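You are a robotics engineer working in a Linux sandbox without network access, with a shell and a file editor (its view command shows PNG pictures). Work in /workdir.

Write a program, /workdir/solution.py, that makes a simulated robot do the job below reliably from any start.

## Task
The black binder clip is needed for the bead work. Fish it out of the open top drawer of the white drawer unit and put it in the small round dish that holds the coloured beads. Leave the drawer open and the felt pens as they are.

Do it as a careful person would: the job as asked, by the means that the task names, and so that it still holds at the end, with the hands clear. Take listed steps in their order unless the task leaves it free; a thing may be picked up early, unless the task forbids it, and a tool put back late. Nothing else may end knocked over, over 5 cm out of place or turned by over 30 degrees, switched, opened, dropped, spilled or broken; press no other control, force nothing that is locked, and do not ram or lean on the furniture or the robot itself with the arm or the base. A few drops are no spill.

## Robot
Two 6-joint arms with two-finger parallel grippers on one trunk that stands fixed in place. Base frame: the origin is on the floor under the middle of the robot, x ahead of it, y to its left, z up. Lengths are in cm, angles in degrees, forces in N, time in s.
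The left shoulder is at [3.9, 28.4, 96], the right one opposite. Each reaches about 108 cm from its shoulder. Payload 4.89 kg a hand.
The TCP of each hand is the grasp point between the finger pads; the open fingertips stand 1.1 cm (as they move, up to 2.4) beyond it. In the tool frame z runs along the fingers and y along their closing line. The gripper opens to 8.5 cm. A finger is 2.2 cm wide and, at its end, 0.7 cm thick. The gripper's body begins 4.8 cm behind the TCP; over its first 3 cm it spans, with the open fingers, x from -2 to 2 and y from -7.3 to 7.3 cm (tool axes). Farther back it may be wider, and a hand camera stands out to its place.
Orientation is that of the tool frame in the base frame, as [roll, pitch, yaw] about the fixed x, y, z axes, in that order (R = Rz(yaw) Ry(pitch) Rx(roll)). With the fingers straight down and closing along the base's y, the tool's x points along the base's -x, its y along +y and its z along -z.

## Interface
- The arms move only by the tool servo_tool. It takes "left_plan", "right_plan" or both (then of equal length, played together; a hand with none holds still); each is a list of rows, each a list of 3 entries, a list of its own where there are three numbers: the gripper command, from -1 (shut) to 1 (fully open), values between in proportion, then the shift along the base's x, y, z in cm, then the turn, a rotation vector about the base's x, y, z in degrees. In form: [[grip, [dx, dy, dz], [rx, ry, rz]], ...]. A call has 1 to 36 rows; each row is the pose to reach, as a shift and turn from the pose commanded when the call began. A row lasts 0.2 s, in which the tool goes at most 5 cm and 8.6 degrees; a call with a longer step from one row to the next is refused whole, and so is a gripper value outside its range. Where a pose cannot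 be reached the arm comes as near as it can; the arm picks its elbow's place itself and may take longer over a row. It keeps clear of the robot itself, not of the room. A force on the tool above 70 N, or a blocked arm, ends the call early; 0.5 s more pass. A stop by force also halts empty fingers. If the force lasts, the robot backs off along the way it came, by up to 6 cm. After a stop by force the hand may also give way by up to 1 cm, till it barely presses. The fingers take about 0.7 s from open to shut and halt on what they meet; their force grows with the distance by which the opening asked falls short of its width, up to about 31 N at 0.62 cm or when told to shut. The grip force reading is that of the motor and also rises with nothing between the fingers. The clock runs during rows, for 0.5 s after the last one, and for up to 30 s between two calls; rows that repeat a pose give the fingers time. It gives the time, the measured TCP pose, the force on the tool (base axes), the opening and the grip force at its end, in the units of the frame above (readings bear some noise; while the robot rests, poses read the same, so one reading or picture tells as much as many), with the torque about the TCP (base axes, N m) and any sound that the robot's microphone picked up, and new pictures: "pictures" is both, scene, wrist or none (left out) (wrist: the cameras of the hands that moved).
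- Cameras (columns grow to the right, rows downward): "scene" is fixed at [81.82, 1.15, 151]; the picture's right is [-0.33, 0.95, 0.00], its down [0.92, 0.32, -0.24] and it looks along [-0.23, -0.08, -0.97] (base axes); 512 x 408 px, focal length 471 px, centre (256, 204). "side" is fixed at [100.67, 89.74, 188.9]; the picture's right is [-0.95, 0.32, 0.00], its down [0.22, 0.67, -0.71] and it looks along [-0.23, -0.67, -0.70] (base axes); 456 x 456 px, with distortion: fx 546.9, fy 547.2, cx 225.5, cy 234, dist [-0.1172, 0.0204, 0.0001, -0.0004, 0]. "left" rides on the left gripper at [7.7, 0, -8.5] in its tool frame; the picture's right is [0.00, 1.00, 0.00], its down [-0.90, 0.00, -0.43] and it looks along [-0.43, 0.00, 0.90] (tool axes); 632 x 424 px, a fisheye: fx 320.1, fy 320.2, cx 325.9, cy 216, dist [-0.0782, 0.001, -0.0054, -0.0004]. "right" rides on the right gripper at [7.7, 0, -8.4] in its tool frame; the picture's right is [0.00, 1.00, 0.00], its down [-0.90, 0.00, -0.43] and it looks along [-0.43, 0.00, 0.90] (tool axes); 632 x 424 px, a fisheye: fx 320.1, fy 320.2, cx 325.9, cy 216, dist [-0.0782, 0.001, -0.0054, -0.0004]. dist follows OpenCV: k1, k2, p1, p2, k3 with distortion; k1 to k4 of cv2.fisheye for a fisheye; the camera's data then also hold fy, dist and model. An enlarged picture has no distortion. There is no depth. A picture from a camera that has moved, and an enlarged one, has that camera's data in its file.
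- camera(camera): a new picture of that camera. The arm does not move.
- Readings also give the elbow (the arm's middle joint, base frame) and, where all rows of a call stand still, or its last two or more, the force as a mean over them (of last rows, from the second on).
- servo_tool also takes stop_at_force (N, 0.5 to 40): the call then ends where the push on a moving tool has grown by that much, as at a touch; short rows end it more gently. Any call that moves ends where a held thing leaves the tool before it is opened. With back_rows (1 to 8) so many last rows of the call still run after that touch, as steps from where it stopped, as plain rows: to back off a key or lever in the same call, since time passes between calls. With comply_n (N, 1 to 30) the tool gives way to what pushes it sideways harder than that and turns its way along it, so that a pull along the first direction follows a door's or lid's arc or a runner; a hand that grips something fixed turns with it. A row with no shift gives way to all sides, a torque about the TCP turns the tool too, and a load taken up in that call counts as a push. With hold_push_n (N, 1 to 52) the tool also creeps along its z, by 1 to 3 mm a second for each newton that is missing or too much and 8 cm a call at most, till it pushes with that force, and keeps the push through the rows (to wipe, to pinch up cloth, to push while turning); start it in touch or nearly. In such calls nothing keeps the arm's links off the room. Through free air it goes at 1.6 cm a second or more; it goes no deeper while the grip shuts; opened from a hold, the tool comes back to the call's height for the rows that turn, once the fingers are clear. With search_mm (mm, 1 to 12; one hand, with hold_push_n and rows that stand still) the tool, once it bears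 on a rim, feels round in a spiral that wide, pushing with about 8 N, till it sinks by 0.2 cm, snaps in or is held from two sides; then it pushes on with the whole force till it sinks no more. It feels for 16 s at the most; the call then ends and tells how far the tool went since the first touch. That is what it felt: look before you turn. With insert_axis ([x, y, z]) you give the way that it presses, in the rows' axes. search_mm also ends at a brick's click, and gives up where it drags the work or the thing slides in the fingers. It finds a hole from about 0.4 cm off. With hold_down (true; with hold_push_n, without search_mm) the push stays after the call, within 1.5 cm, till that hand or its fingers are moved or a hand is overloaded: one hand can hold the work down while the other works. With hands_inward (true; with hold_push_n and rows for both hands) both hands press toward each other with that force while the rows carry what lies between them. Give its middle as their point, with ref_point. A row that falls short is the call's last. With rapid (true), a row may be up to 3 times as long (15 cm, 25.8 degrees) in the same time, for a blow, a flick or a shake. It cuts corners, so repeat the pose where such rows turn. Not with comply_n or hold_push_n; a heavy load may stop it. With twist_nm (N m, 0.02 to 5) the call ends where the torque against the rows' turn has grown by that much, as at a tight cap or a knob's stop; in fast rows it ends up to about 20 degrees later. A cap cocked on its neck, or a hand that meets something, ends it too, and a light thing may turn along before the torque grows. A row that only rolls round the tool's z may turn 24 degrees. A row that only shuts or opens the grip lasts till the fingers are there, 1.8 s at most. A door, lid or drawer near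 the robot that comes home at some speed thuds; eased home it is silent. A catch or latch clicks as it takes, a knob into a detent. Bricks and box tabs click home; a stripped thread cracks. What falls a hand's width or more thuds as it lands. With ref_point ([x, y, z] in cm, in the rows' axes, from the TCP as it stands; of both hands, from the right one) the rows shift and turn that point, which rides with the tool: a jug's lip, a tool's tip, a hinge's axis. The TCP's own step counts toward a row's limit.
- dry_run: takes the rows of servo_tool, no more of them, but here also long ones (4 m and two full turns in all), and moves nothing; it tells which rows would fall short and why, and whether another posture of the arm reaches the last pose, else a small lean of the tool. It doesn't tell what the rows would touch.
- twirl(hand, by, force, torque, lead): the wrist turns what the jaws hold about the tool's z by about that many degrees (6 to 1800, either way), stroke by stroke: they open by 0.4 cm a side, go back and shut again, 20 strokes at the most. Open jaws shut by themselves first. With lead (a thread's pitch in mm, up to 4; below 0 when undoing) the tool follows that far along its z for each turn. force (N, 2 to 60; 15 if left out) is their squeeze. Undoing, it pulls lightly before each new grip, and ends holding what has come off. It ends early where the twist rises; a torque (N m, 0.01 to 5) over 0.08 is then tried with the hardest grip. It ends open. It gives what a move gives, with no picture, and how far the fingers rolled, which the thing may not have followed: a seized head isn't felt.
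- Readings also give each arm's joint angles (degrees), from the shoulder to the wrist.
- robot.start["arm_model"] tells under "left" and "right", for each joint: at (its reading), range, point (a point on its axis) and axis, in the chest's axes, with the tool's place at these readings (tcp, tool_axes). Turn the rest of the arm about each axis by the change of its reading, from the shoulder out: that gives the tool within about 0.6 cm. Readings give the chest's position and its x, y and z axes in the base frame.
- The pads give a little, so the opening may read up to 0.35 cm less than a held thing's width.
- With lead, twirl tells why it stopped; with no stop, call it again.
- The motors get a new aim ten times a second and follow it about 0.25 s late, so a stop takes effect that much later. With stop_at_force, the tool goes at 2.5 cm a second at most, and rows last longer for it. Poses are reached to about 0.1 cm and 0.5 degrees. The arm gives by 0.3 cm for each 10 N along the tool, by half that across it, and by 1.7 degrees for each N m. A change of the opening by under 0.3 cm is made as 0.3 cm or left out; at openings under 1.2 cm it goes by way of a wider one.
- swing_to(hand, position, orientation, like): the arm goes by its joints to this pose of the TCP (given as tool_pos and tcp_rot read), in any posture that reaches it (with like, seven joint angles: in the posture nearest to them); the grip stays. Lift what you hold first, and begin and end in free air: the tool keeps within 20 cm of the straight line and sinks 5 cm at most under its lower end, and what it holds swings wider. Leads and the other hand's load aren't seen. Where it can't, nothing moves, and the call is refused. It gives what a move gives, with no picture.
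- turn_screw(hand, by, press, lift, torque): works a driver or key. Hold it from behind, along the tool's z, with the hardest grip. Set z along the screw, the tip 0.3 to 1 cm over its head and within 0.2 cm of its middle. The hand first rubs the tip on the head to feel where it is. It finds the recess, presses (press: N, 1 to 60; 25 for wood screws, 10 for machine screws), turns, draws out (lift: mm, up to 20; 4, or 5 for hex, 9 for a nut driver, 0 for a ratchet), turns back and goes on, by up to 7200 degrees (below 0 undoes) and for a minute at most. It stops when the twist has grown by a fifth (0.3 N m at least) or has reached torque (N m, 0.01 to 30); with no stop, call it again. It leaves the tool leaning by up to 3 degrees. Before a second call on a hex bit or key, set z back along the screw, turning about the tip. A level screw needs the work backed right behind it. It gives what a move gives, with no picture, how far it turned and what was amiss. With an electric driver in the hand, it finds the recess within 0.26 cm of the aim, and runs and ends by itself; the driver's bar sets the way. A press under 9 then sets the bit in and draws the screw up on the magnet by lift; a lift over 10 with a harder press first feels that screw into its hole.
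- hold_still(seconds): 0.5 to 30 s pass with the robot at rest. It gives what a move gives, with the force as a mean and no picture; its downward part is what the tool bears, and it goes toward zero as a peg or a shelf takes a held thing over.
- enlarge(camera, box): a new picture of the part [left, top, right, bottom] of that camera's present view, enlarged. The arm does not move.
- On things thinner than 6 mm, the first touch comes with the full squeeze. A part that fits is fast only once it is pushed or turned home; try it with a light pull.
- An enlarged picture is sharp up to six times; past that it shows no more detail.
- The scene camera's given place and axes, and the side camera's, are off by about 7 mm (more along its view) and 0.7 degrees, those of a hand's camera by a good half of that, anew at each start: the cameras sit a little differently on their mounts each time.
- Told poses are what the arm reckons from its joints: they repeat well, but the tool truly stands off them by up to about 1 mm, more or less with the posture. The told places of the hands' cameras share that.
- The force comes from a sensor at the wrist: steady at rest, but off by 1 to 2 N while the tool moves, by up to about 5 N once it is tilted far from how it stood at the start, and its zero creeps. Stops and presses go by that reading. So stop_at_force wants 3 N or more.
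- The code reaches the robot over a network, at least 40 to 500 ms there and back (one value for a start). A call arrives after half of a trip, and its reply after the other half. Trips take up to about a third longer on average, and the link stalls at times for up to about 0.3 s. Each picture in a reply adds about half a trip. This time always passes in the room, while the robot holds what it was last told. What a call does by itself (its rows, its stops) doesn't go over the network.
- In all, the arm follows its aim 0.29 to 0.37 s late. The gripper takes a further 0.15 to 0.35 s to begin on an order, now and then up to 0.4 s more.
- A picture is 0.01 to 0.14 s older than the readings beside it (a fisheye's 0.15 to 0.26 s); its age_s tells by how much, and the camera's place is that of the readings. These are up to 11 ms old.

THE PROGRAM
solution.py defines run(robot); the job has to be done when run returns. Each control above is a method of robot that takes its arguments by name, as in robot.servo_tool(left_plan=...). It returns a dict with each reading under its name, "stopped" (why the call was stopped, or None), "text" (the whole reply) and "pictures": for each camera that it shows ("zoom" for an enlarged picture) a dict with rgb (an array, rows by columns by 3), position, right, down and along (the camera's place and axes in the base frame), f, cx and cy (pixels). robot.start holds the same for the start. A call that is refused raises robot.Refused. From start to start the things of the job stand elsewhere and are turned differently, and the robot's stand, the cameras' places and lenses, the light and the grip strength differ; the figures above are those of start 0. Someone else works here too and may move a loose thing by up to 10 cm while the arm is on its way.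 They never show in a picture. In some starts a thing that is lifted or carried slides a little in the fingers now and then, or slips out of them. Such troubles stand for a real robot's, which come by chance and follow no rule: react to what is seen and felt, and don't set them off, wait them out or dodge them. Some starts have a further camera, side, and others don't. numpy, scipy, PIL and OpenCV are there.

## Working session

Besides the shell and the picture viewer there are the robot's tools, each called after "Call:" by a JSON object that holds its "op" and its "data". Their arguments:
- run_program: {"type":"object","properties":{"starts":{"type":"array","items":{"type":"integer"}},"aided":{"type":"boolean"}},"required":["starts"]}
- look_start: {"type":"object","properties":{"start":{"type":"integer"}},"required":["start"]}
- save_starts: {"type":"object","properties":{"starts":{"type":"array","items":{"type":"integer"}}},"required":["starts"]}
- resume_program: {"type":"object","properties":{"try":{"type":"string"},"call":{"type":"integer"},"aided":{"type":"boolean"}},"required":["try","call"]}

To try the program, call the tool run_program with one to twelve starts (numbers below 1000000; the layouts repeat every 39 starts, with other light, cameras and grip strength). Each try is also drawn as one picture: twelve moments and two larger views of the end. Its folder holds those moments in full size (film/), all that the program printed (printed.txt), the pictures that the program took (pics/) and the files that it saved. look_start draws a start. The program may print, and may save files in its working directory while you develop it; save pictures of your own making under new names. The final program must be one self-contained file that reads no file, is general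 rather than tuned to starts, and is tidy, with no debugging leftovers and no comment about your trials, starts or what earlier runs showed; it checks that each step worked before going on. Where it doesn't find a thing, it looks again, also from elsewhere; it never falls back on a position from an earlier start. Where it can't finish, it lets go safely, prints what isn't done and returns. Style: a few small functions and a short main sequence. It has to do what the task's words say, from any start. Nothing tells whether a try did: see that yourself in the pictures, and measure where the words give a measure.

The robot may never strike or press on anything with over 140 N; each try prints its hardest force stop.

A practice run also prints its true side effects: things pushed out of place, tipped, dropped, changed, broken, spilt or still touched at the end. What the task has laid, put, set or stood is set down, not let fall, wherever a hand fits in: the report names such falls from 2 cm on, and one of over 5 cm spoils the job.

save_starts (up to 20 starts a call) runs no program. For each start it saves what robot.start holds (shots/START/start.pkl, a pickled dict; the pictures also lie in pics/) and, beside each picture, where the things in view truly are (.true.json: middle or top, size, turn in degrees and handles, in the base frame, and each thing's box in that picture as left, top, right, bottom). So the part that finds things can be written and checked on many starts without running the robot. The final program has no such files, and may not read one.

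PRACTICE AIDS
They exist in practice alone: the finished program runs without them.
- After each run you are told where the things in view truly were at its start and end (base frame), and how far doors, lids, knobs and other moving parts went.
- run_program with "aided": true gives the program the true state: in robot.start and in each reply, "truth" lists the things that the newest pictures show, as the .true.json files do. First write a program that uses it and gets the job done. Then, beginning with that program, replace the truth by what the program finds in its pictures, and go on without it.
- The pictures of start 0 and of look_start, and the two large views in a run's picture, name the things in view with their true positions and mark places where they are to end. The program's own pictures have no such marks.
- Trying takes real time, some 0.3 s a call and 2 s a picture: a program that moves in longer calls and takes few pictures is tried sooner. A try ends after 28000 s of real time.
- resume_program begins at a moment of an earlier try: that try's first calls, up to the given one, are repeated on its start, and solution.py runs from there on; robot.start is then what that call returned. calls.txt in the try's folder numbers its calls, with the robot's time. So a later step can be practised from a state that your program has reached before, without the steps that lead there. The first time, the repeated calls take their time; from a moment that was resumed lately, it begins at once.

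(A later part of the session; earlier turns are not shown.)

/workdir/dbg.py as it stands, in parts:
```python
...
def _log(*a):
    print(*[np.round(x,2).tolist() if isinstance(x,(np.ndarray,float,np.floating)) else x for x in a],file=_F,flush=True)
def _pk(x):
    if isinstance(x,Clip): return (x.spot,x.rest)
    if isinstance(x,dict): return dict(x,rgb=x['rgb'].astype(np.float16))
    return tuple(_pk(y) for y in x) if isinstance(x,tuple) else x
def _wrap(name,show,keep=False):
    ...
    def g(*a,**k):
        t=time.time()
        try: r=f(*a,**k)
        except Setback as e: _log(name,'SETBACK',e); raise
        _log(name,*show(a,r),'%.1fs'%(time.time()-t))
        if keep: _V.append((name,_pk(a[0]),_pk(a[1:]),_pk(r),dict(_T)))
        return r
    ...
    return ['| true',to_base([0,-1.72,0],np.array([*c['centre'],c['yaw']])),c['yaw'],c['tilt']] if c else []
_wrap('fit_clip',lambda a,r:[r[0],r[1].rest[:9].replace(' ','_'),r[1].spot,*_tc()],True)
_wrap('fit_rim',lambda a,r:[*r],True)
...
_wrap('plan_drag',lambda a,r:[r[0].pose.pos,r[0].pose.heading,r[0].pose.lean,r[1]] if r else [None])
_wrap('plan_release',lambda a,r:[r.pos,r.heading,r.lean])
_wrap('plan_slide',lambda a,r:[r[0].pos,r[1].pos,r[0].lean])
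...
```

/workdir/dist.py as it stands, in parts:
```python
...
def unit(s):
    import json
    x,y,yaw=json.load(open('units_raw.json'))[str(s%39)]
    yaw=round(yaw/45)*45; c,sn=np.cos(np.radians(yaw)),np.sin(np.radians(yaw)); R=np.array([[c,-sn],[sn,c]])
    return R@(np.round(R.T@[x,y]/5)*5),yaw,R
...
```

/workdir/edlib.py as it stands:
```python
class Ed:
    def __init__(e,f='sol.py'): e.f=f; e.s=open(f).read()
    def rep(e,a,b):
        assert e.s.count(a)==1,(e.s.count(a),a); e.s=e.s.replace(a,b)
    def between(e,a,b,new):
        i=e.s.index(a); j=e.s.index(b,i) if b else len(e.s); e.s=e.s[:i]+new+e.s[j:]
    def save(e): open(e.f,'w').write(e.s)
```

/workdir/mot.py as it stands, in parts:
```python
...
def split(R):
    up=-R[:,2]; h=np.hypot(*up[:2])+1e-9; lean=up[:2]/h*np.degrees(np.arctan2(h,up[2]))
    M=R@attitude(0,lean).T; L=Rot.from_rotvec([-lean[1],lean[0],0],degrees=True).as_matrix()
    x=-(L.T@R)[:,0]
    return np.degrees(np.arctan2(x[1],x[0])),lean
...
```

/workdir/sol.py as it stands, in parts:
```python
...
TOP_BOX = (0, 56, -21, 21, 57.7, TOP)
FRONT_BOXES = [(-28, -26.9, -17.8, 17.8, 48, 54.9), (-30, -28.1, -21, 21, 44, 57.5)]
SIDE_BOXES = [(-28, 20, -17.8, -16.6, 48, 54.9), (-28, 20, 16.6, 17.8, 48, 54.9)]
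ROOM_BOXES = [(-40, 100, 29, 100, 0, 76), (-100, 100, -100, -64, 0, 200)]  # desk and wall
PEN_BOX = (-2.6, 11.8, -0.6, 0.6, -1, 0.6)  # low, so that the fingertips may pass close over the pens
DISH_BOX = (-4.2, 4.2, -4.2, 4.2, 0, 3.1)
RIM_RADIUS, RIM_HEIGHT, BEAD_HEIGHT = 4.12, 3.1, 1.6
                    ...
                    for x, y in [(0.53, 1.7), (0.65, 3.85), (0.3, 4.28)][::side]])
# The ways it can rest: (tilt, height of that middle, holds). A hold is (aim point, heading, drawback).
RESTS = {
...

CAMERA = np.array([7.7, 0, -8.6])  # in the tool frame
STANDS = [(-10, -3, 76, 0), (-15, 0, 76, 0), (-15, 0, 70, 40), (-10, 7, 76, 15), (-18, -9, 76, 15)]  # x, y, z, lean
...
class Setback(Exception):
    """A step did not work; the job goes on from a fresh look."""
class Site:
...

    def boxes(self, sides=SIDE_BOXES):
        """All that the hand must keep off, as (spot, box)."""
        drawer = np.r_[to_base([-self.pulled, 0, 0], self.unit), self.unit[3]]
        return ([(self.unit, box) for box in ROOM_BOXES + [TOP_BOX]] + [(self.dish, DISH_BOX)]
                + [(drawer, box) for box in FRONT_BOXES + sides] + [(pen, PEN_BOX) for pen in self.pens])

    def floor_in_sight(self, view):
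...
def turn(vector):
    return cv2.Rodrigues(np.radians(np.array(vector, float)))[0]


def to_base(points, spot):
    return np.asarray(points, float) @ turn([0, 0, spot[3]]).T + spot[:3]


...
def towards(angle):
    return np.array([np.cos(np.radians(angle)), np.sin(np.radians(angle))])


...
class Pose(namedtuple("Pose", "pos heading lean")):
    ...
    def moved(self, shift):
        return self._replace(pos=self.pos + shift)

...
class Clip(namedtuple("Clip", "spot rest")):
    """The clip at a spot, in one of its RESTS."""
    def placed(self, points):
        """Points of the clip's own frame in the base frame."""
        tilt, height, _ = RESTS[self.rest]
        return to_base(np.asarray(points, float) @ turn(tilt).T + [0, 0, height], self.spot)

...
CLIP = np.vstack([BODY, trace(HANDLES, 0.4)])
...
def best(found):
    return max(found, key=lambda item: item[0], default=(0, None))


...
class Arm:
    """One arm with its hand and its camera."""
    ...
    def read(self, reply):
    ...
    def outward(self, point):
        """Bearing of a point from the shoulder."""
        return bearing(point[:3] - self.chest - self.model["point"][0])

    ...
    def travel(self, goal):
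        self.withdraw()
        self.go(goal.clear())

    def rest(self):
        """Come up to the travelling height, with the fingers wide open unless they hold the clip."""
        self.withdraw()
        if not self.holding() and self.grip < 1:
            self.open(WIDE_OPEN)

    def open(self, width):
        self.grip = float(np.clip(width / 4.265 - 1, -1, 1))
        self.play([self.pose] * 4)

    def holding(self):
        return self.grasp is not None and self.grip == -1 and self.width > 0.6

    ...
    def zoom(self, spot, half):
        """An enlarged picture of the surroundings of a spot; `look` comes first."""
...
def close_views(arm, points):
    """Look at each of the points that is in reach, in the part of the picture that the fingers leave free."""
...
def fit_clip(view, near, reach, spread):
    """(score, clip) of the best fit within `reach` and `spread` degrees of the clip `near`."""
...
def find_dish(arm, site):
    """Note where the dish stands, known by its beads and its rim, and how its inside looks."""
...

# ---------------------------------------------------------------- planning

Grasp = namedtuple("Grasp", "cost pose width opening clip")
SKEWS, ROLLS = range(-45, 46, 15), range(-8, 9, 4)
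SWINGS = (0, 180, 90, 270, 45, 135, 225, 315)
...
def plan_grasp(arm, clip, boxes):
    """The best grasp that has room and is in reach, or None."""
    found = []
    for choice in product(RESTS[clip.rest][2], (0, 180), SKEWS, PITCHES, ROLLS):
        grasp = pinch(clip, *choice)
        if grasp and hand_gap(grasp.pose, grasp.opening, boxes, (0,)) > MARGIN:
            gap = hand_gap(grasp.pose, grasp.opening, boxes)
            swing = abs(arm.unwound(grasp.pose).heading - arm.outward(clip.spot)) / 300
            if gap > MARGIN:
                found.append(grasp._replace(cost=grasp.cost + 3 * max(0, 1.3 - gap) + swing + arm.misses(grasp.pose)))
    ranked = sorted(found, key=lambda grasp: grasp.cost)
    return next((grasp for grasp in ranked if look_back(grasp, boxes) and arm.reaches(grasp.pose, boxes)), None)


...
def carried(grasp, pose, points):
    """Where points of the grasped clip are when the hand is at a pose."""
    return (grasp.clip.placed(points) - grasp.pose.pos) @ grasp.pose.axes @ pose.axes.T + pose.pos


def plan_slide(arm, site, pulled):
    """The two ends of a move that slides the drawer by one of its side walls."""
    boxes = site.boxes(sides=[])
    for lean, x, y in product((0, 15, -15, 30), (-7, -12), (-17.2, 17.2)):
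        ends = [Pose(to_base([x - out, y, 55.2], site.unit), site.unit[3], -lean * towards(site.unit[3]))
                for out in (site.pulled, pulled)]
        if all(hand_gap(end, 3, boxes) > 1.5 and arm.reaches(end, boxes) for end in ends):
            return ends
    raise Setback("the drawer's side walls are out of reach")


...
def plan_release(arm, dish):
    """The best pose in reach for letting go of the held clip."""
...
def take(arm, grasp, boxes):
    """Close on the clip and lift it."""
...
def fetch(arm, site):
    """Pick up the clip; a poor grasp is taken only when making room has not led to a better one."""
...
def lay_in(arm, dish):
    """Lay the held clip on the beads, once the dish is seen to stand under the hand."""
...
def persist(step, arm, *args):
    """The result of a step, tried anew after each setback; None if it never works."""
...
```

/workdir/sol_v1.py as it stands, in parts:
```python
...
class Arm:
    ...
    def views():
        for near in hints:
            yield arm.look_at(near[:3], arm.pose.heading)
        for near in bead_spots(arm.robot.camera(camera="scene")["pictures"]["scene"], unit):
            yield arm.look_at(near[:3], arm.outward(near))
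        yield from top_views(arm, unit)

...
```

```bash
cd /workdir && python3 - <<'EOF'
from edlib import Ed
e=Ed()
e.between('# The ways it can rest','CAMERA = np.array','''# The ways it can rest: its tilt, the height of that middle, its holds. A hold is (aim point, heading, drawback).
Rest = namedtuple("Rest", "tilt height holds")
FLAT = Rest([0, 0, 0], 0.85,
            [((0, y, 0), 90, abs(y - 0.3)) for y in (0.3, 0.7, -0.2, 1.1, -0.7)]  # the body's two ends
            + [((0, y, 2), 90, 1.5) for y in (-0.3, 0.3)]  # the same, above the height of the pens
            + [((0, y, -0.5), 90, 1.6) for y in (2.8, 3.4)]  # the handles
            + [((x, 0.2, -0.3), 0, 1.3) for x in (2.15, -2.15)])  # back and jaw, beside the handles
ON_BACK = Rest([96, 0, 0], 0.78, [((0, 0.3, z), 90, abs(z)) for z in (0, 0.6, -0.6)] + [((0, 3.6, -0.5), 90, 1)])
ON_END = Rest([0, 90, 0], 1.6, [((-0.5, 1.7, -0.3), 0, 0)])
RESTS = FLAT, ON_BACK, ON_END
MIDDLE = (0, 1.7, -0.3)

''')
e.rep('''        tilt, height, _ = RESTS[self.rest]
        return to_base(np.asarray(points, float) @ turn(tilt).T + [0, 0, height], self.spot)''','''        return to_base(np.asarray(points, float) @ turn(self.rest.tilt).T + [0, 0, self.rest.height], self.spot)''')
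e.rep("product(RESTS[clip.rest][2], (0, 180)","product(clip.rest.holds, (0, 180)")
e.rep('''    def boxes(self, sides=SIDE_BOXES):
        """All that the hand must keep off, as (spot, box)."""
        drawer = np.r_[to_base([-self.pulled, 0, 0], self.unit), self.unit[3]]
        return ([(self.unit, box) for box in ROOM_BOXES + [TOP_BOX]] + [(self.dish, DISH_BOX)]
                + [(drawer, box) for box in FRONT_BOXES + sides] + [(pen, PEN_BOX) for pen in self.pens])
''','''    def boxes(self, without=()):
        """All that the hand must keep off, as (spot, box)."""
        drawer = np.r_[to_base([-self.pulled, 0, 0], self.unit), self.unit[3]]
        boxes = ([(self.unit, box) for box in ROOM_BOXES + [TOP_BOX]] + [(self.dish, DISH_BOX)]
                 + [(drawer, box) for box in FRONT_BOXES + SIDE_BOXES] + [(pen, PEN_BOX) for pen in self.pens])
        return [(spot, box) for spot, box in boxes if box not in without]
''')
e.rep("site.boxes(sides=[])","site.boxes(without=SIDE_BOXES)")
e.rep('''

# ---------------------------------------------------------------- planning
''','''

def leaning(pitch, roll):
    """A rest on the beads with the handles raised by `pitch`, its height told from the dish's rim."""
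    tilt = Rotation.from_euler("yx", [roll, pitch], degrees=True).as_rotvec(degrees=True)
    height = BEAD_HEIGHT - RIM_HEIGHT - (CLIP @ turn(tilt).T)[:, 2].min()
    return Rest(tilt, height, [((0, y, -0.125 * y), 90, y / 4) for y in (0.3, 2.4, 3, 3.6, 4.2)])


def fit_leaning(views, dish):
    """(score, clip) for the clip in the dish, in any tilt, as two views show it."""
    found, eyes = [], [view["position"] for view in views]
    for pitch, roll in product(range(-15, 106, 15), (-25, 0, 25, 90)):
        first, clip = fit_clip(views[0], Clip(dish + [0, 0, RIM_HEIGHT, 0], leaning(pitch, roll)), 3.5, 180)
        second, other = fit_clip(views[1], clip, 1.2, 5)
        rays = np.array([eyes[0] - clip.placed(MIDDLE), other.placed(MIDDLE) - eyes[1]])
        apart = other.placed(MIDDLE) - clip.placed(MIDDLE)
        parts = np.linalg.lstsq(rays.T, apart, rcond=None)[0]
        x, y, z = parts[0] * rays[0]
        found.append(((first + second) / 2 - 0.1 * np.linalg.norm(apart - parts @ rays),
                      Clip(clip.spot + [x, y, 0, 0], clip.rest._replace(height=clip.rest.height + z))))
    return best(found)


def dish_views(arm, dish):
    across = 6 * np.r_[towards(arm.outward(dish) + 90), 0]
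    return [arm.zoom(dish, 7) for _ in close_views(arm, [dish[:3] + across, dish[:3] - across])]


# ---------------------------------------------------------------- planning
''')
e.save()
d=open('dbg.py').read().replace("r[1].rest[:9].replace(' ','_')","str(np.round(r[1].rest.tilt).astype(int).tolist()).replace(' ','')").replace("return (x.spot,x.rest)","return (x.spot,tuple(x.rest))")
d=d.replace("_wrap('plan_release'","""_fc=fit_clip.__closure__ and [c.cell_contents for c in fit_clip.__closure__ if getattr(c.cell_contents,'__name__','')=='fit_clip'][0]; _fl=fit_leaning
def fit_leaning(views,dish):
    keep=globals()['fit_clip']; globals()['fit_clip']=_fc
    try: r=_fl(views,dish)
    finally: globals()['fit_clip']=keep
    c=_T.get('binder clip'); _V.append(('lean',[_pk(v) for v in views],dish,_pk(r),dict(_T)))
    _log('LEAN',r[0],'tilt',np.round(r[1].rest.tilt),'yaw',r[1].spot[3],'mid',r[1].placed([0,1.72,0])-dish[:3],*(['| true',np.array(c['centre'])-dish[:3],c['yaw'],c['tilt']] if c else []))
    return r
_wrap('plan_release'""")
open('dbg.py','w').write(d)
EOF
cat > stress4.py <<'EOF'


# ---- practice harness: let the clip fall at the dish again and again
import os
def _run(robot):
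    s=int(os.getcwd().split('start')[-1]) if 'start' in os.getcwd() else int(abs(robot.start['right_tool_pos'][0]*100)); rng=np.random.default_rng(s)
    arm=Arm(robot,'right'); site=persist(prepare,arm)
    def get(arm):
        arm.rest(); find_dish(arm,site)
        if arm.holding(): return
        c=_T['binder clip']['centre']
        if c[2]>60 and np.hypot(*(c-site.dish[:3])[:2])<4.5:
            sc,clip=fit_leaning(dish_views(arm,site.dish),site.dish); boxes=site.boxes(without=[DISH_BOX]); g=None
            for low in (0,.7,1.4):
                cl=Clip(clip.spot-[0,0,low,0],clip.rest._replace(height=clip.rest.height+low)); g=plan_grasp(arm,cl,boxes)
                if g and g.cost<5: break
            if not g: return
            take(arm,g,boxes)
            if not low: lay_in(arm,site.dish); find_dish(arm,site); _log('RESEATED',np.array(_T['binder clip']['centre'])-site.dish[:3],_T['binder clip']['tilt']); raise Setback('again')
        else: fetch(arm,site)
    globals()['ROUNDS']=4
    for n in range(5):
        persist(get,arm)
        if not arm.holding(): break
        try:
            p=plan_release(arm,site.dish); p=p._replace(lean=p.lean*rng.uniform(.4,1)); c=carried(arm.grasp,p,[0,.5,0])
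            r=rng.uniform(1.2,3.6); p=p.moved([*(site.dish[:2]+r*towards(rng.uniform(0,360))-c[:2]),rng.uniform(68.6,71.5)-p.pos[2]])
            arm.travel(p); arm.open(arm.width+1); arm.grasp=None; arm.rest(); find_dish(arm,site)
            c=_T['binder clip']; _log('HARNESS drop r',r,'->',np.array(c['centre'])-site.dish[:3],c['yaw'],c['tilt'])
        except Setback as e: _log('harness',e)
    persist(stand_clear,arm)
EOF
cat sol.py dbg.py stress4.py > solution.py; python3 -c "import solution"; rm -f dbg.txt
```

```text
(no output)
```

Call:
{"op": "run_program", "data": {"starts": [7,2,6,10,15,21], "aided": true}}

```text
start 7: the program ran to its end; ended at 102 s after 98 calls; force stops 0; side effects: binder clip on the floor; picture: runs/027_start7/film.png
truly, at the start (base frame, cm): binder clip middle [64.9, -5.5, 49.9], turned -49.0 degrees; bead dish top [89.8, -6.1, 60.4], turned 126.0 degrees; pink felt pen middle [62.8, 10.3, 49.5], turned -168.0 degrees; orange felt pen middle [65.8, 10.3, 49.5], turned -168.0 degrees; purple felt pen middle [68.8, 10.3, 49.5], turned -168.0 degrees; eraser middle [95.0, 44.0, 75.6], turned -60.0 degrees; teal felt pen middle [71.8, 10.3, 49.5], turned -168.0 degrees; wooden bead middle [88.3, -6.6, 61.0], turned 126.0 degrees; wooden bead middle [89.8, -7.6, 61.0], turned 126.0 degrees; brown felt pen middle [74.8, 10.3, 49.5], turned -168.0 degrees; pink felt pen cap middle [62.9, 5.5, 49.5], turned -170.0 degrees; bead dish middle [89.8, -6.1, 61.6], turned 126.0 degrees; orange felt pen cap middle [65.9, 5.5, 49.5], turned -170.0 degrees; purple felt pen cap middle [68.9, 5.5, 49.5], turned -170.0 degrees; wooden bead middle [88.9, -4.8, 61.0], turned 126.0 degrees; wooden bead middle [91.3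, -6.6, 61.0], turned 126.0 degrees
truly, at the end (base frame, cm): binder clip middle [100.1, -31.7, 0.8], turned 23.0 degrees; bead dish top [89.8, -6.1, 60.4], turned 126.0 degrees; wooden bead middle [91.3, -6.6, 61.0], turned 126.0 degrees; wooden bead middle [90.7, -4.9, 61.0], turned 126.0 degrees; bead dish middle [89.8, -6.1, 61.6], turned 126.0 degrees; wooden bead middle [89.8, -7.7, 61.0], turned 126.0 degrees; wooden bead middle [88.9, -4.9, 61.0], turned 126.0 degrees; wooden bead middle [88.3, -6.6, 61.0], turned 126.0 degrees; cover of the winter sticker book middle [103.0, 14.0, 61.0], turned to -0.0 degrees (shut 0.0, open 183.0); winter sticker book middle [103.0, 14.0, 60.5], turned -86.0 degrees; white washi tape middle [127.0, 3.0, 60.7], turned -50.0 degrees; brown washi tape middle [129.0, -4.0, 60.7], turned -31.0 degrees; orange washi tape middle [129.0, 10.0, 60.7], turned -43.0 degrees; purple washi tape middle [127.0, 17.0, 60.7], turned -87.0 degrees; top drawer unit drawer middle [75.8, 5.0, 50.3], slid to 30.0 (shut 0.0, open 45.5); brown felt pen cap middle [74.9, 5.5, 49.5], turned -170.0 degrees
truly, parts that move: top drawer unit drawer slides from 0 (shut) to 455 (open) mm: 300 at the start, 300 to 300 on the way, 300 at the end; cover of the winter sticker book turns from 0 (shut) to 183 (open) degrees: -0 at the start, -0 to -0 on the way, -0 at the end; middle drawer unit drawer slides from 0 (shut) to 455 (open) mm: 0 at the start, 0 to 0 on the way, 0 at the end

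start 2: the program ran to its end; ended at 422 s after 340 calls; force stops 0; side effects: none; picture: runs/027_start2/film.png
truly, at the start (base frame, cm): binder clip middle [65.5, -3.7, 49.9], turned 87.0 degrees; bead dish top [87.0, -7.7, 60.4], turned -166.0 degrees; eraser middle [90.0, 44.0, 75.6], turned -60.0 degrees; sticky notes middle [101.0, 43.0, 75.5], turned -82.0 degrees; planner cover middle [95.0, 58.4, 76.6], turned to -0.0 degrees (shut 0.0, open 178.0); disc-bound planner middle [95.0, 59.3, 76.0], turned -90.0 degrees; cover of the winter sticker book middle [98.0, 14.0, 61.0], turned to -0.0 degrees (shut 0.0, open 183.0); winter sticker book middle [98.0, 14.0, 60.5], turned -86.0 degrees; brown felt pen middle [69.8, 10.3, 49.5], turned -168.0 degrees; teal felt pen middle [66.8, 10.3, 49.5], turned -168.0 degrees; purple felt pen middle [63.8, 10.3, 49.5], turned -168.0 degrees; orange felt pen middle [60.8, 10.3, 49.5], turned -168.0 degrees; scrap of backing paper middle [76.0, 72.0, 75.1], its own corners [[74.4, 74.5, 75.2], [73.1, 72.7, 75.2], [77.6, 69.5, 75.3], [78.9, 71.3, 75.3]], 100% lying open; pink felt pen middle [57.8, 10.3, 49.5], turned -168.0 degrees; top drawer unit drawer middle [70.8, 5.0, 50.3], slid to 30.0 (shut 0.0, open 45.5); brown felt pen cap middle [69.9, 5.5, 49.5], turned -170.0 degrees
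truly, at the end (base frame, cm): binder clip middle [86.4, -8.4, 62.8], turned -110.0 degrees; bead dish top [87.3, -7.6, 60.4], turned -162.0 degrees; bead dish middle [87.3, -7.6, 61.6], turned -162.0 degrees; wooden bead middle [89.3, -7.0, 61.0], turned 54.0 degrees; wooden bead middle [88.0, -5.8, 61.0], turned 177.0 degrees; wooden bead middle [87.3, -9.7, 61.0], turned -144.0 degrees; wooden bead middle [85.9, -9.2, 61.0], turned 162.0 degrees; wooden bead middle [85.1, -7.3, 61.0], turned -174.0 degrees; cover of the winter sticker book middle [98.0, 14.0, 61.0], turned to -0.0 degrees (shut 0.0, open 183.0); winter sticker book middle [98.0, 14.0, 60.5], turned -86.0 degrees; top drawer unit drawer middle [70.8, 5.0, 50.3], slid to 30.0 (shut 0.0, open 45.5); brown felt pen cap middle [69.9, 5.5, 49.5], turned -170.0 degrees; teal felt pen cap middle [66.9, 5.5, 49.5], turned -170.0 degrees; white washi tape middle [122.0, 3.0, 60.7], turned -50.0 degrees; brown washi tape middle [124.0, -4.0, 60.7], turned -31.0 degrees; brown felt pen middle [69.8, 10.3, 49.5], turned -168.0 degrees
truly, parts that move: planner cover turns from 0 (shut) to 178 (open) degrees: -0 at the start, -0 to -0 on the way, -0 at the end; cover of the winter sticker book turns from 0 (shut) to 183 (open) degrees: -0 at the start, -0 to -0 on the way, -0 at the end; top drawer unit drawer slides from 0 (shut) to 455 (open) mm: 300 at the start, 300 to 300 on the way, 300 at the end
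Setback: again.
Setback: again.
Setback: again.
Setback: the fingers did not get hold of the clip.
Setback: the clip is no longer where it was seen.
Setback: again.

start 6: the program ran to its end; ended at 234 s after 131 calls; force stops 0; side effects: none; picture: runs/027_start6/film.png
truly, at the start (base frame, cm): binder clip middle [64.2, -1.6, 49.9], turned 125.0 degrees; bead dish top [84.5, -3.2, 60.4], turned -95.0 degrees; eraser middle [90.0, 44.0, 75.6], turned -60.0 degrees; wooden bead middle [83.0, -3.6, 61.0], turned -95.0 degrees; wooden bead middle [84.4, -4.8, 61.0], turned -95.0 degrees; teal felt pen middle [66.8, 10.3, 49.5], turned -168.0 degrees; purple felt pen middle [63.8, 10.3, 49.5], turned -168.0 degrees; wooden bead middle [83.7, -1.9, 61.0], turned -95.0 degrees; brown felt pen middle [69.8, 10.3, 49.5], turned -168.0 degrees; bead dish middle [84.5, -3.2, 61.6], turned -95.0 degrees; orange felt pen middle [60.8, 10.3, 49.5], turned -168.0 degrees; pink felt pen middle [57.8, 10.3, 49.5], turned -168.0 degrees; wooden bead middle [85.9, -3.8, 61.0], turned -95.0 degrees; wooden bead middle [85.5, -2.0, 61.0], turned -95.0 degrees; top drawer unit drawer middle [70.8, 5.0, 50.3], slid to 30.0 (shut 0.0, open 45.5); teal felt pen cap middle [66.9, 5.5, 49.5], turned -170.0 degrees
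truly, at the end (base frame, cm): binder clip middle [84.1, -2.8, 61.7], turned -67.0 degrees; bead dish top [84.5, -3.1, 60.4], turned -95.0 degrees; wooden bead middle [86.6, -3.8, 61.0], turned -79.0 degrees; wooden bead middle [84.2, -4.6, 61.0], turned -110.0 degrees; bead dish middle [84.5, -3.1, 61.6], turned -95.0 degrees; wooden bead middle [85.8, -2.5, 61.0], turned -82.0 degrees; wooden bead middle [82.7, -4.1, 61.0], turned -104.0 degrees; wooden bead middle [83.1, -1.6, 61.0], turned -152.0 degrees; cover of the winter sticker book middle [98.0, 14.0, 61.0], turned to -0.0 degrees (shut 0.0, open 183.0); winter sticker book middle [98.0, 14.0, 60.5], turned -86.0 degrees; top drawer unit drawer middle [70.8, 5.0, 50.3], slid to 30.0 (shut 0.0, open 45.5); brown felt pen cap middle [69.9, 5.5, 49.5], turned -170.0 degrees; white washi tape middle [122.0, 3.0, 60.7], turned -50.0 degrees; teal felt pen cap middle [66.9, 5.5, 49.5], turned -170.0 degrees; brown washi tape middle [124.0, -4.0, 60.7], turned -31.0 degrees; brown felt pen middle [69.8, 10.3, 49.5], turned -168.0 degrees
truly, parts that move: top drawer unit drawer slides from 0 (shut) to 455 (open) mm: 300 at the start, 300 to 300 on the way, 300 at the end; cover of the winter sticker book turns from 0 (shut) to 183 (open) degrees: -0 at the start, -0 to -0 on the way, -0 at the end
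Setback: the fingers did not get hold of the clip.
Setback: again.
Setback: stopped in row 3 (right hand): the held thing left the tool; the commanded pose is now the measured one.

start 10: the program ran to its end; ended at 276 s after 160 calls; force stops 0; side effects: bead tipped; picture: runs/027_start10/film.png
truly, at the start (base frame, cm): binder clip middle [77.5, 0.7, 49.9], turned -116.0 degrees; bead dish top [86.2, 0.3, 60.4], turned -13.0 degrees; eraser middle [90.0, 44.0, 75.6], turned -60.0 degrees; sticky notes middle [101.0, 43.0, 75.5], turned -82.0 degrees; wooden bead middle [84.8, -0.3, 61.0], turned -13.0 degrees; wooden bead middle [86.4, -1.3, 61.0], turned -13.0 degrees; bead dish middle [86.2, 0.3, 61.6], turned -13.0 degrees; wooden bead middle [85.2, 1.4, 61.0], turned -13.0 degrees; planner cover middle [95.0, 58.4, 76.6], turned to -0.0 degrees (shut 0.0, open 178.0); wooden bead middle [87.7, -0.1, 61.0], turned -13.0 degrees; disc-bound planner middle [95.0, 59.3, 76.0], turned -90.0 degrees; wooden bead middle [87.0, 1.6, 61.0], turned -13.0 degrees
truly, at the end (base frame, cm): binder clip middle [86.2, 0.5, 62.4], turned -152.0 degrees; bead dish top [86.2, 0.3, 60.4], turned -12.0 degrees; bead dish middle [86.2, 0.3, 61.6], turned -12.0 degrees; wooden bead middle [85.1, 1.9, 61.0], turned -18.0 degrees; wooden bead middle [84.0, -0.2, 61.1], turned -100.0 degrees; wooden bead middle [86.9, 1.9, 61.0], turned -12.0 degrees; wooden bead middle [88.1, 0.6, 61.0], turned -33.0 degrees; wooden bead middle [87.3, -1.0, 61.0], turned -20.0 degrees; cover of the winter sticker book middle [98.0, 14.0, 61.0], turned to -0.0 degrees (shut 0.0, open 183.0); winter sticker book middle [98.0, 14.0, 60.5], turned -86.0 degrees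; top drawer unit drawer middle [70.8, 5.0, 50.3], slid to 30.0 (shut 0.0, open 45.5); brown felt pen cap middle [69.9, 5.5, 49.5], turned -170.0 degrees; brown felt pen middle [69.8, 10.3, 49.5], turned -168.0 degrees; teal felt pen cap middle [66.9, 5.5, 49.5], turned -170.0 degrees; teal felt pen middle [66.8, 10.3, 49.5], turned -168.0 degrees; purple felt pen cap middle [63.9, 5.5, 49.5], turned -170.0 degrees
truly, parts that move: planner cover turns from 0 (shut) to 178 (open) degrees: -0 at the start, -0 to -0 on the way, -0 at the end; top drawer unit drawer slides from 0 (shut) to 455 (open) mm: 300 at the start, 300 to 300 on the way, 300 at the end; cover of the winter sticker book turns from 0 (shut) to 183 (open) degrees: -0 at the start, -0 to -0 on the way, -0 at the end
Setback: the fingers did not get hold of the clip.
Setback: again.
Setback: the fingers did not get hold of the clip.
Setback: the fingers did not get hold of the clip.
Setback: the fingers did not get hold of the clip.

start 15: the program ran to its end; ended at 188 s after 120 calls; force stops 0; side effects: bead tipped; picture: runs/027_start15/film.png
truly, at the start (base frame, cm): binder clip middle [69.3, -8.8, 49.9], turned 99.0 degrees; bead dish top [87.5, -15.7, 60.4], turned 3.0 degrees; eraser middle [90.0, 39.0, 75.6], turned -60.0 degrees; sticky notes middle [101.0, 38.0, 75.5], turned -82.0 degrees; cover of the winter sticker book middle [98.0, 9.0, 61.0], turned to -0.0 degrees (shut 0.0, open 183.0); winter sticker book middle [98.0, 9.0, 60.5], turned -86.0 degrees; brown felt pen middle [69.8, 5.3, 49.5], turned -168.0 degrees; teal felt pen middle [66.8, 5.3, 49.5], turned -168.0 degrees; purple felt pen middle [63.8, 5.3, 49.5], turned -168.0 degrees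; orange felt pen middle [60.8, 5.3, 49.5], turned -168.0 degrees; top drawer unit drawer middle [70.8, 0.0, 50.3], slid to 30.0 (shut 0.0, open 45.5); pink felt pen middle [57.8, 5.3, 49.5], turned -168.0 degrees; brown felt pen cap middle [69.9, 0.5, 49.5], turned -170.0 degrees; teal felt pen cap middle [66.9, 0.5, 49.5], turned -170.0 degrees; purple felt pen cap middle [63.9, 0.5, 49.5], turned -170.0 degrees
truly, at the end (base frame, cm): binder clip middle [87.2, -15.2, 62.9], turned 53.0 degrees; bead dish top [87.5, -15.7, 60.4], turned 3.0 degrees; bead dish middle [87.5, -15.7, 61.6], turned 3.0 degrees; wooden bead middle [86.0, -17.2, 61.0], turned 72.0 degrees; wooden bead middle [87.3, -17.9, 61.0], turned 12.0 degrees; wooden bead middle [89.4, -14.5, 61.1], turned 152.0 degrees; wooden bead middle [88.6, -17.3, 61.0], turned 9.0 degrees; wooden bead middle [89.3, -16.0, 61.0], turned -12.0 degrees; cover of the winter sticker book middle [98.0, 9.0, 61.0], turned to -0.0 degrees (shut 0.0, open 183.0); winter sticker book middle [98.0, 9.0, 60.5], turned -86.0 degrees; top drawer unit drawer middle [70.8, 0.0, 50.3], slid to 30.0 (shut 0.0, open 45.5); brown felt pen cap middle [69.9, 0.5, 49.5], turned -170.0 degrees; teal felt pen cap middle [66.9, 0.5, 49.5], turned -170.0 degrees; purple felt pen cap middle [63.9, 0.5, 49.5], turned -170.0 degrees; brown felt pen middle [69.8, 5.3, 49.5], turned -168.0 degrees; teal felt pen middle [66.8, 5.3, 49.5], turned -168.0 degrees
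truly, parts that move: cover of the winter sticker book turns from 0 (shut) to 183 (open) degrees: -0 at the start, -0 to -0 on the way, -0 at the end; top drawer unit drawer slides from 0 (shut) to 455 (open) mm: 300 at the start, 300 to 300 on the way, 300 at the end
Setback: the fingers did not get hold of the clip.
Setback: stopped in row 3 (right hand): the held thing left the tool; the commanded pose is now the measured one.
Setback: the clip is no longer where it was seen.
Setback: the clip is no longer where it was seen.

start 21: the program ran to its end; ended at 167 s after 115 calls; force stops 0; side effects: none; picture: runs/027_start21/film.png
truly, at the start (base frame, cm): binder clip middle [80.5, 11.6, 49.9], turned 63.0 degrees; bead dish top [90.8, -9.4, 60.4], turned -161.0 degrees; eraser middle [95.0, 44.0, 75.6], turned -60.0 degrees
truly, at the end (base frame, cm): binder clip middle [90.2, -9.5, 63.4], turned -151.0 degrees; bead dish top [90.8, -9.4, 60.4], turned -161.0 degrees; wooden bead middle [88.9, -10.5, 61.1], turned -174.0 degrees; bead dish middle [90.8, -9.4, 61.6], turned -161.0 degrees; wooden bead middle [90.9, -11.6, 61.0], turned -136.0 degrees; wooden bead middle [90.1, -7.5, 61.0], turned -144.0 degrees; wooden bead middle [92.6, -10.4, 61.0], turned -149.0 degrees; wooden bead middle [92.4, -8.0, 61.0], turned 178.0 degrees; cover of the winter sticker book middle [103.0, 14.0, 61.0], turned to -0.0 degrees (shut 0.0, open 183.0); winter sticker book middle [103.0, 14.0, 60.5], turned -86.0 degrees; top drawer unit drawer middle [75.8, 5.0, 50.3], slid to 30.0 (shut 0.0, open 45.5); brown felt pen cap middle [74.9, 5.5, 49.5], turned -170.0 degrees; teal felt pen cap middle [71.9, 5.5, 49.5], turned -170.0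 degrees; purple felt pen cap middle [68.9, 5.5, 49.5], turned -170.0 degrees; brown felt pen middle [74.8, 10.3, 49.5], turned -168.0 degrees; teal felt pen middle [71.8, 10.3, 49.5], turned -168.0 degrees
truly, parts that move: top drawer unit drawer slides from 0 (shut) to 455 (open) mm: 300 at the start, 300 to 300 on the way, 300 at the end; cover of the winter sticker book turns from 0 (shut) to 183 (open) degrees: -0 at the start, -0 to -0 on the way, -0 at the end
Setback: the clip is no longer where it was seen.
Setback: the clip is no longer where it was seen.
Setback: the clip is no longer where it was seen.
Setback: the fingers did not get hold of the clip.
```

```bash
cd /workdir && for s in 7 2 6 10 15 21; do echo == $s; grep -E '^(HARNESS|LEAN|RESEATED|PRINT|harness)' runs/027_start$s/dbg.txt | sed -E 's/([0-9]\.[0-9][0-9])[0-9]+/\1/g; s/, /,/g; s/PRINT Setback: //' | cut -c1-140; done
```

```text
== 7
HARNESS drop r 3.35 -> [10.2,-25.67,-59.2] 23.0 0
== 2
HARNESS drop r 1.92 -> [-1.11,-0.97,3.0] 144.0 41
LEAN 0.52 tilt [30.0,24.0,7.0] yaw 132.0 mid [-1.04,-1.09,3.1] | true [-1.06,-1.07,3.0] 144.0 41
RESEATED [0.09,0.13,2.3] 7
again.
LEAN 0.69 tilt [0.0,0.0,0.0] yaw 134.0 mid [-0.03,0.23,2.62] | true [0.09,0.13,2.3] 135.0 7
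HARNESS drop r 2.95 -> [0.39,0.93,2.5] 158.0 32
LEAN 0.43 tilt [0.0,0.0,0.0] yaw 163.0 mid [0.45,0.69,4.12] | true [0.39,0.93,2.5] 158.0 32
RESEATED [0.19,-0.07,2.3] 3
again.
LEAN 0.71 tilt [0.0,0.0,0.0] yaw 138.0 mid [0.04,0.02,2.76] | true [0.19,-0.02,2.3] 137.0 3
HARNESS drop r 2.78 -> [2.24,0.93,2.5] 104.0 145
LEAN 0.53 tilt [45.0,0.0,0.0] yaw -74.0 mid [1.74,0.98,3.4] | true [2.24,0.93,2.5] 104.0 145
RESEATED [-0.21,0.03,1.5] 164
again.
LEAN 0.61 tilt [15.0,-25.0,-3.0] yaw -163.0 mid [-0.01,0.11,2.63] | true [-0.21,0.03,1.5] 14.0 164
the fingers did not get hold of the clip.
LEAN 0.6 tilt [15.0,-25.0,-3.0] yaw -164.0 mid [-0.08,0.07,2.73] | true [-0.26,0.03,1.5] 14.0 164
HARNESS drop r 2.81 -> [-0.66,-2.12,2.1] -21.0 157
LEAN 0.42 tilt [30.0,0.0,0.0] yaw 164.0 mid [-1.39,-1.39,4.86] | true [-0.71,-2.12,2.1] -21.0 157
the clip is no longer where it was seen.
LEAN 0.61 tilt [45.0,0.0,0.0] yaw 154.0 mid [-0.5,-1.74,2.9] | true [-0.71,-2.12,2.1] -21.0 157
RESEATED [0.09,0.08,1.8] 167
again.
LEAN 0.72 tilt [0.0,0.0,0.0] yaw 141.0 mid [0.06,0.11,2.75] | true [0.14,0.08,1.8] -41.0 167
HARNESS drop r 2.84 -> [-0.91,-0.87,2.8] -110.0 93
== 6
the fingers did not get hold of the clip.
HARNESS drop r 2.02 -> [-1.64,-1.24,2.1] -70.0 159
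LEAN 0.6 tilt [45.0,0.0,0.0] yaw 105.0 mid [-1.08,-1.11,2.43] | true [-1.64,-1.24,2.1] -70.0 159
RESEATED [-0.29,0.31,1.8] 165
again.
LEAN 0.75 tilt [0.0,0.0,0.0] yaw 102.0 mid [-0.44,0.38,2.31] | true [-0.29,0.31,1.8] -78.0 165
stopped in row 3 (right hand): the held thing left the tool; the commanded pose is now the measured one.
LEAN 0.64 tilt [0.0,25.0,0.0] yaw 114.0 mid [-0.66,0.68,1.87] | true [-0.44,0.31,1.7] -67.0 153
== 10
the fingers did not get hold of the clip.
HARNESS drop r 1.7 -> [0.43,-1.25,2.5] -121.0 31
LEAN 0.43 tilt [45.0,0.0,0.0] yaw -127.0 mid [0.4,-1.09,2.44] | true [0.48,-1.25,2.5] -121.0 31
RESEATED [0.08,0.15,2.4] 6
again.
LEAN 0.66 tilt [0.0,0.0,0.0] yaw -151.0 mid [0.02,0.19,2.52] | true [0.13,0.15,2.4] -152.0 6
the fingers did not get hold of the clip.
LEAN 0.65 tilt [0.0,0.0,0.0] yaw -152.0 mid [0.04,0.23,2.44] | true [0.13,0.15,2.4] -152.0 6
the fingers did not get hold of the clip.
LEAN 0.64 tilt [0.0,0.0,0.0] yaw -151.0 mid [0.04,0.19,2.56] | true [0.13,0.15,2.4] -152.0 6
the fingers did not get hold of the clip.
== 15
HARNESS drop r 3.16 -> [-1.59,-0.53,2.9] 52.0 93
LEAN 0.44 tilt [35.0,85.0,35.0] yaw 125.0 mid [-2.27,0.24,3.65] | true [-1.59,-0.53,2.9] 52.0 93
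the fingers did not get hold of the clip.
LEAN 0.54 tilt [24.0,88.0,24.0] yaw 135.0 mid [-2.08,-0.12,2.95] | true [-1.64,-0.43,2.9] 51.0 93
stopped in row 3 (right hand): the held thing left the tool; the commanded pose is now the measured one.
LEAN 0.55 tilt [90.0,0.0,0.0] yaw 55.0 mid [-0.23,0.56,3.94] | true [-0.29,0.47,2.9] 53.0 97
the clip is no longer where it was seen.
LEAN 0.57 tilt [88.0,-20.0,-20.0] yaw 80.0 mid [-0.16,0.56,3.67] | true [-0.34,0.47,2.9] 53.0 97
the clip is no longer where it was seen.
== 21
HARNESS drop r 2.65 -> [-0.19,-0.31,3.4] -130.0 96
LEAN 0.41 tilt [-12.0,89.0,-12.0] yaw -61.0 mid [0.25,-0.68,1.58] | true [-0.19,-0.31,3.4] -130.0 96
the clip is no longer where it was seen.
LEAN 0.41 tilt [-12.0,89.0,-12.0] yaw -63.0 mid [0.34,-0.64,1.48] | true [-0.19,-0.31,3.4] -130.0 96
the clip is no longer where it was seen.
LEAN 0.42 tilt [-12.0,89.0,-12.0] yaw -61.0 mid [0.21,-0.72,1.64] | true [-0.24,-0.36,3.4] -130.0 96
the clip is no longer where it was seen.
LEAN 0.42 tilt [-12.0,89.0,-12.0] yaw -61.0 mid [0.3,-0.73,1.58] | true [-0.19,-0.31,3.4] -130.0 96
the fingers did not get hold of the clip.
```

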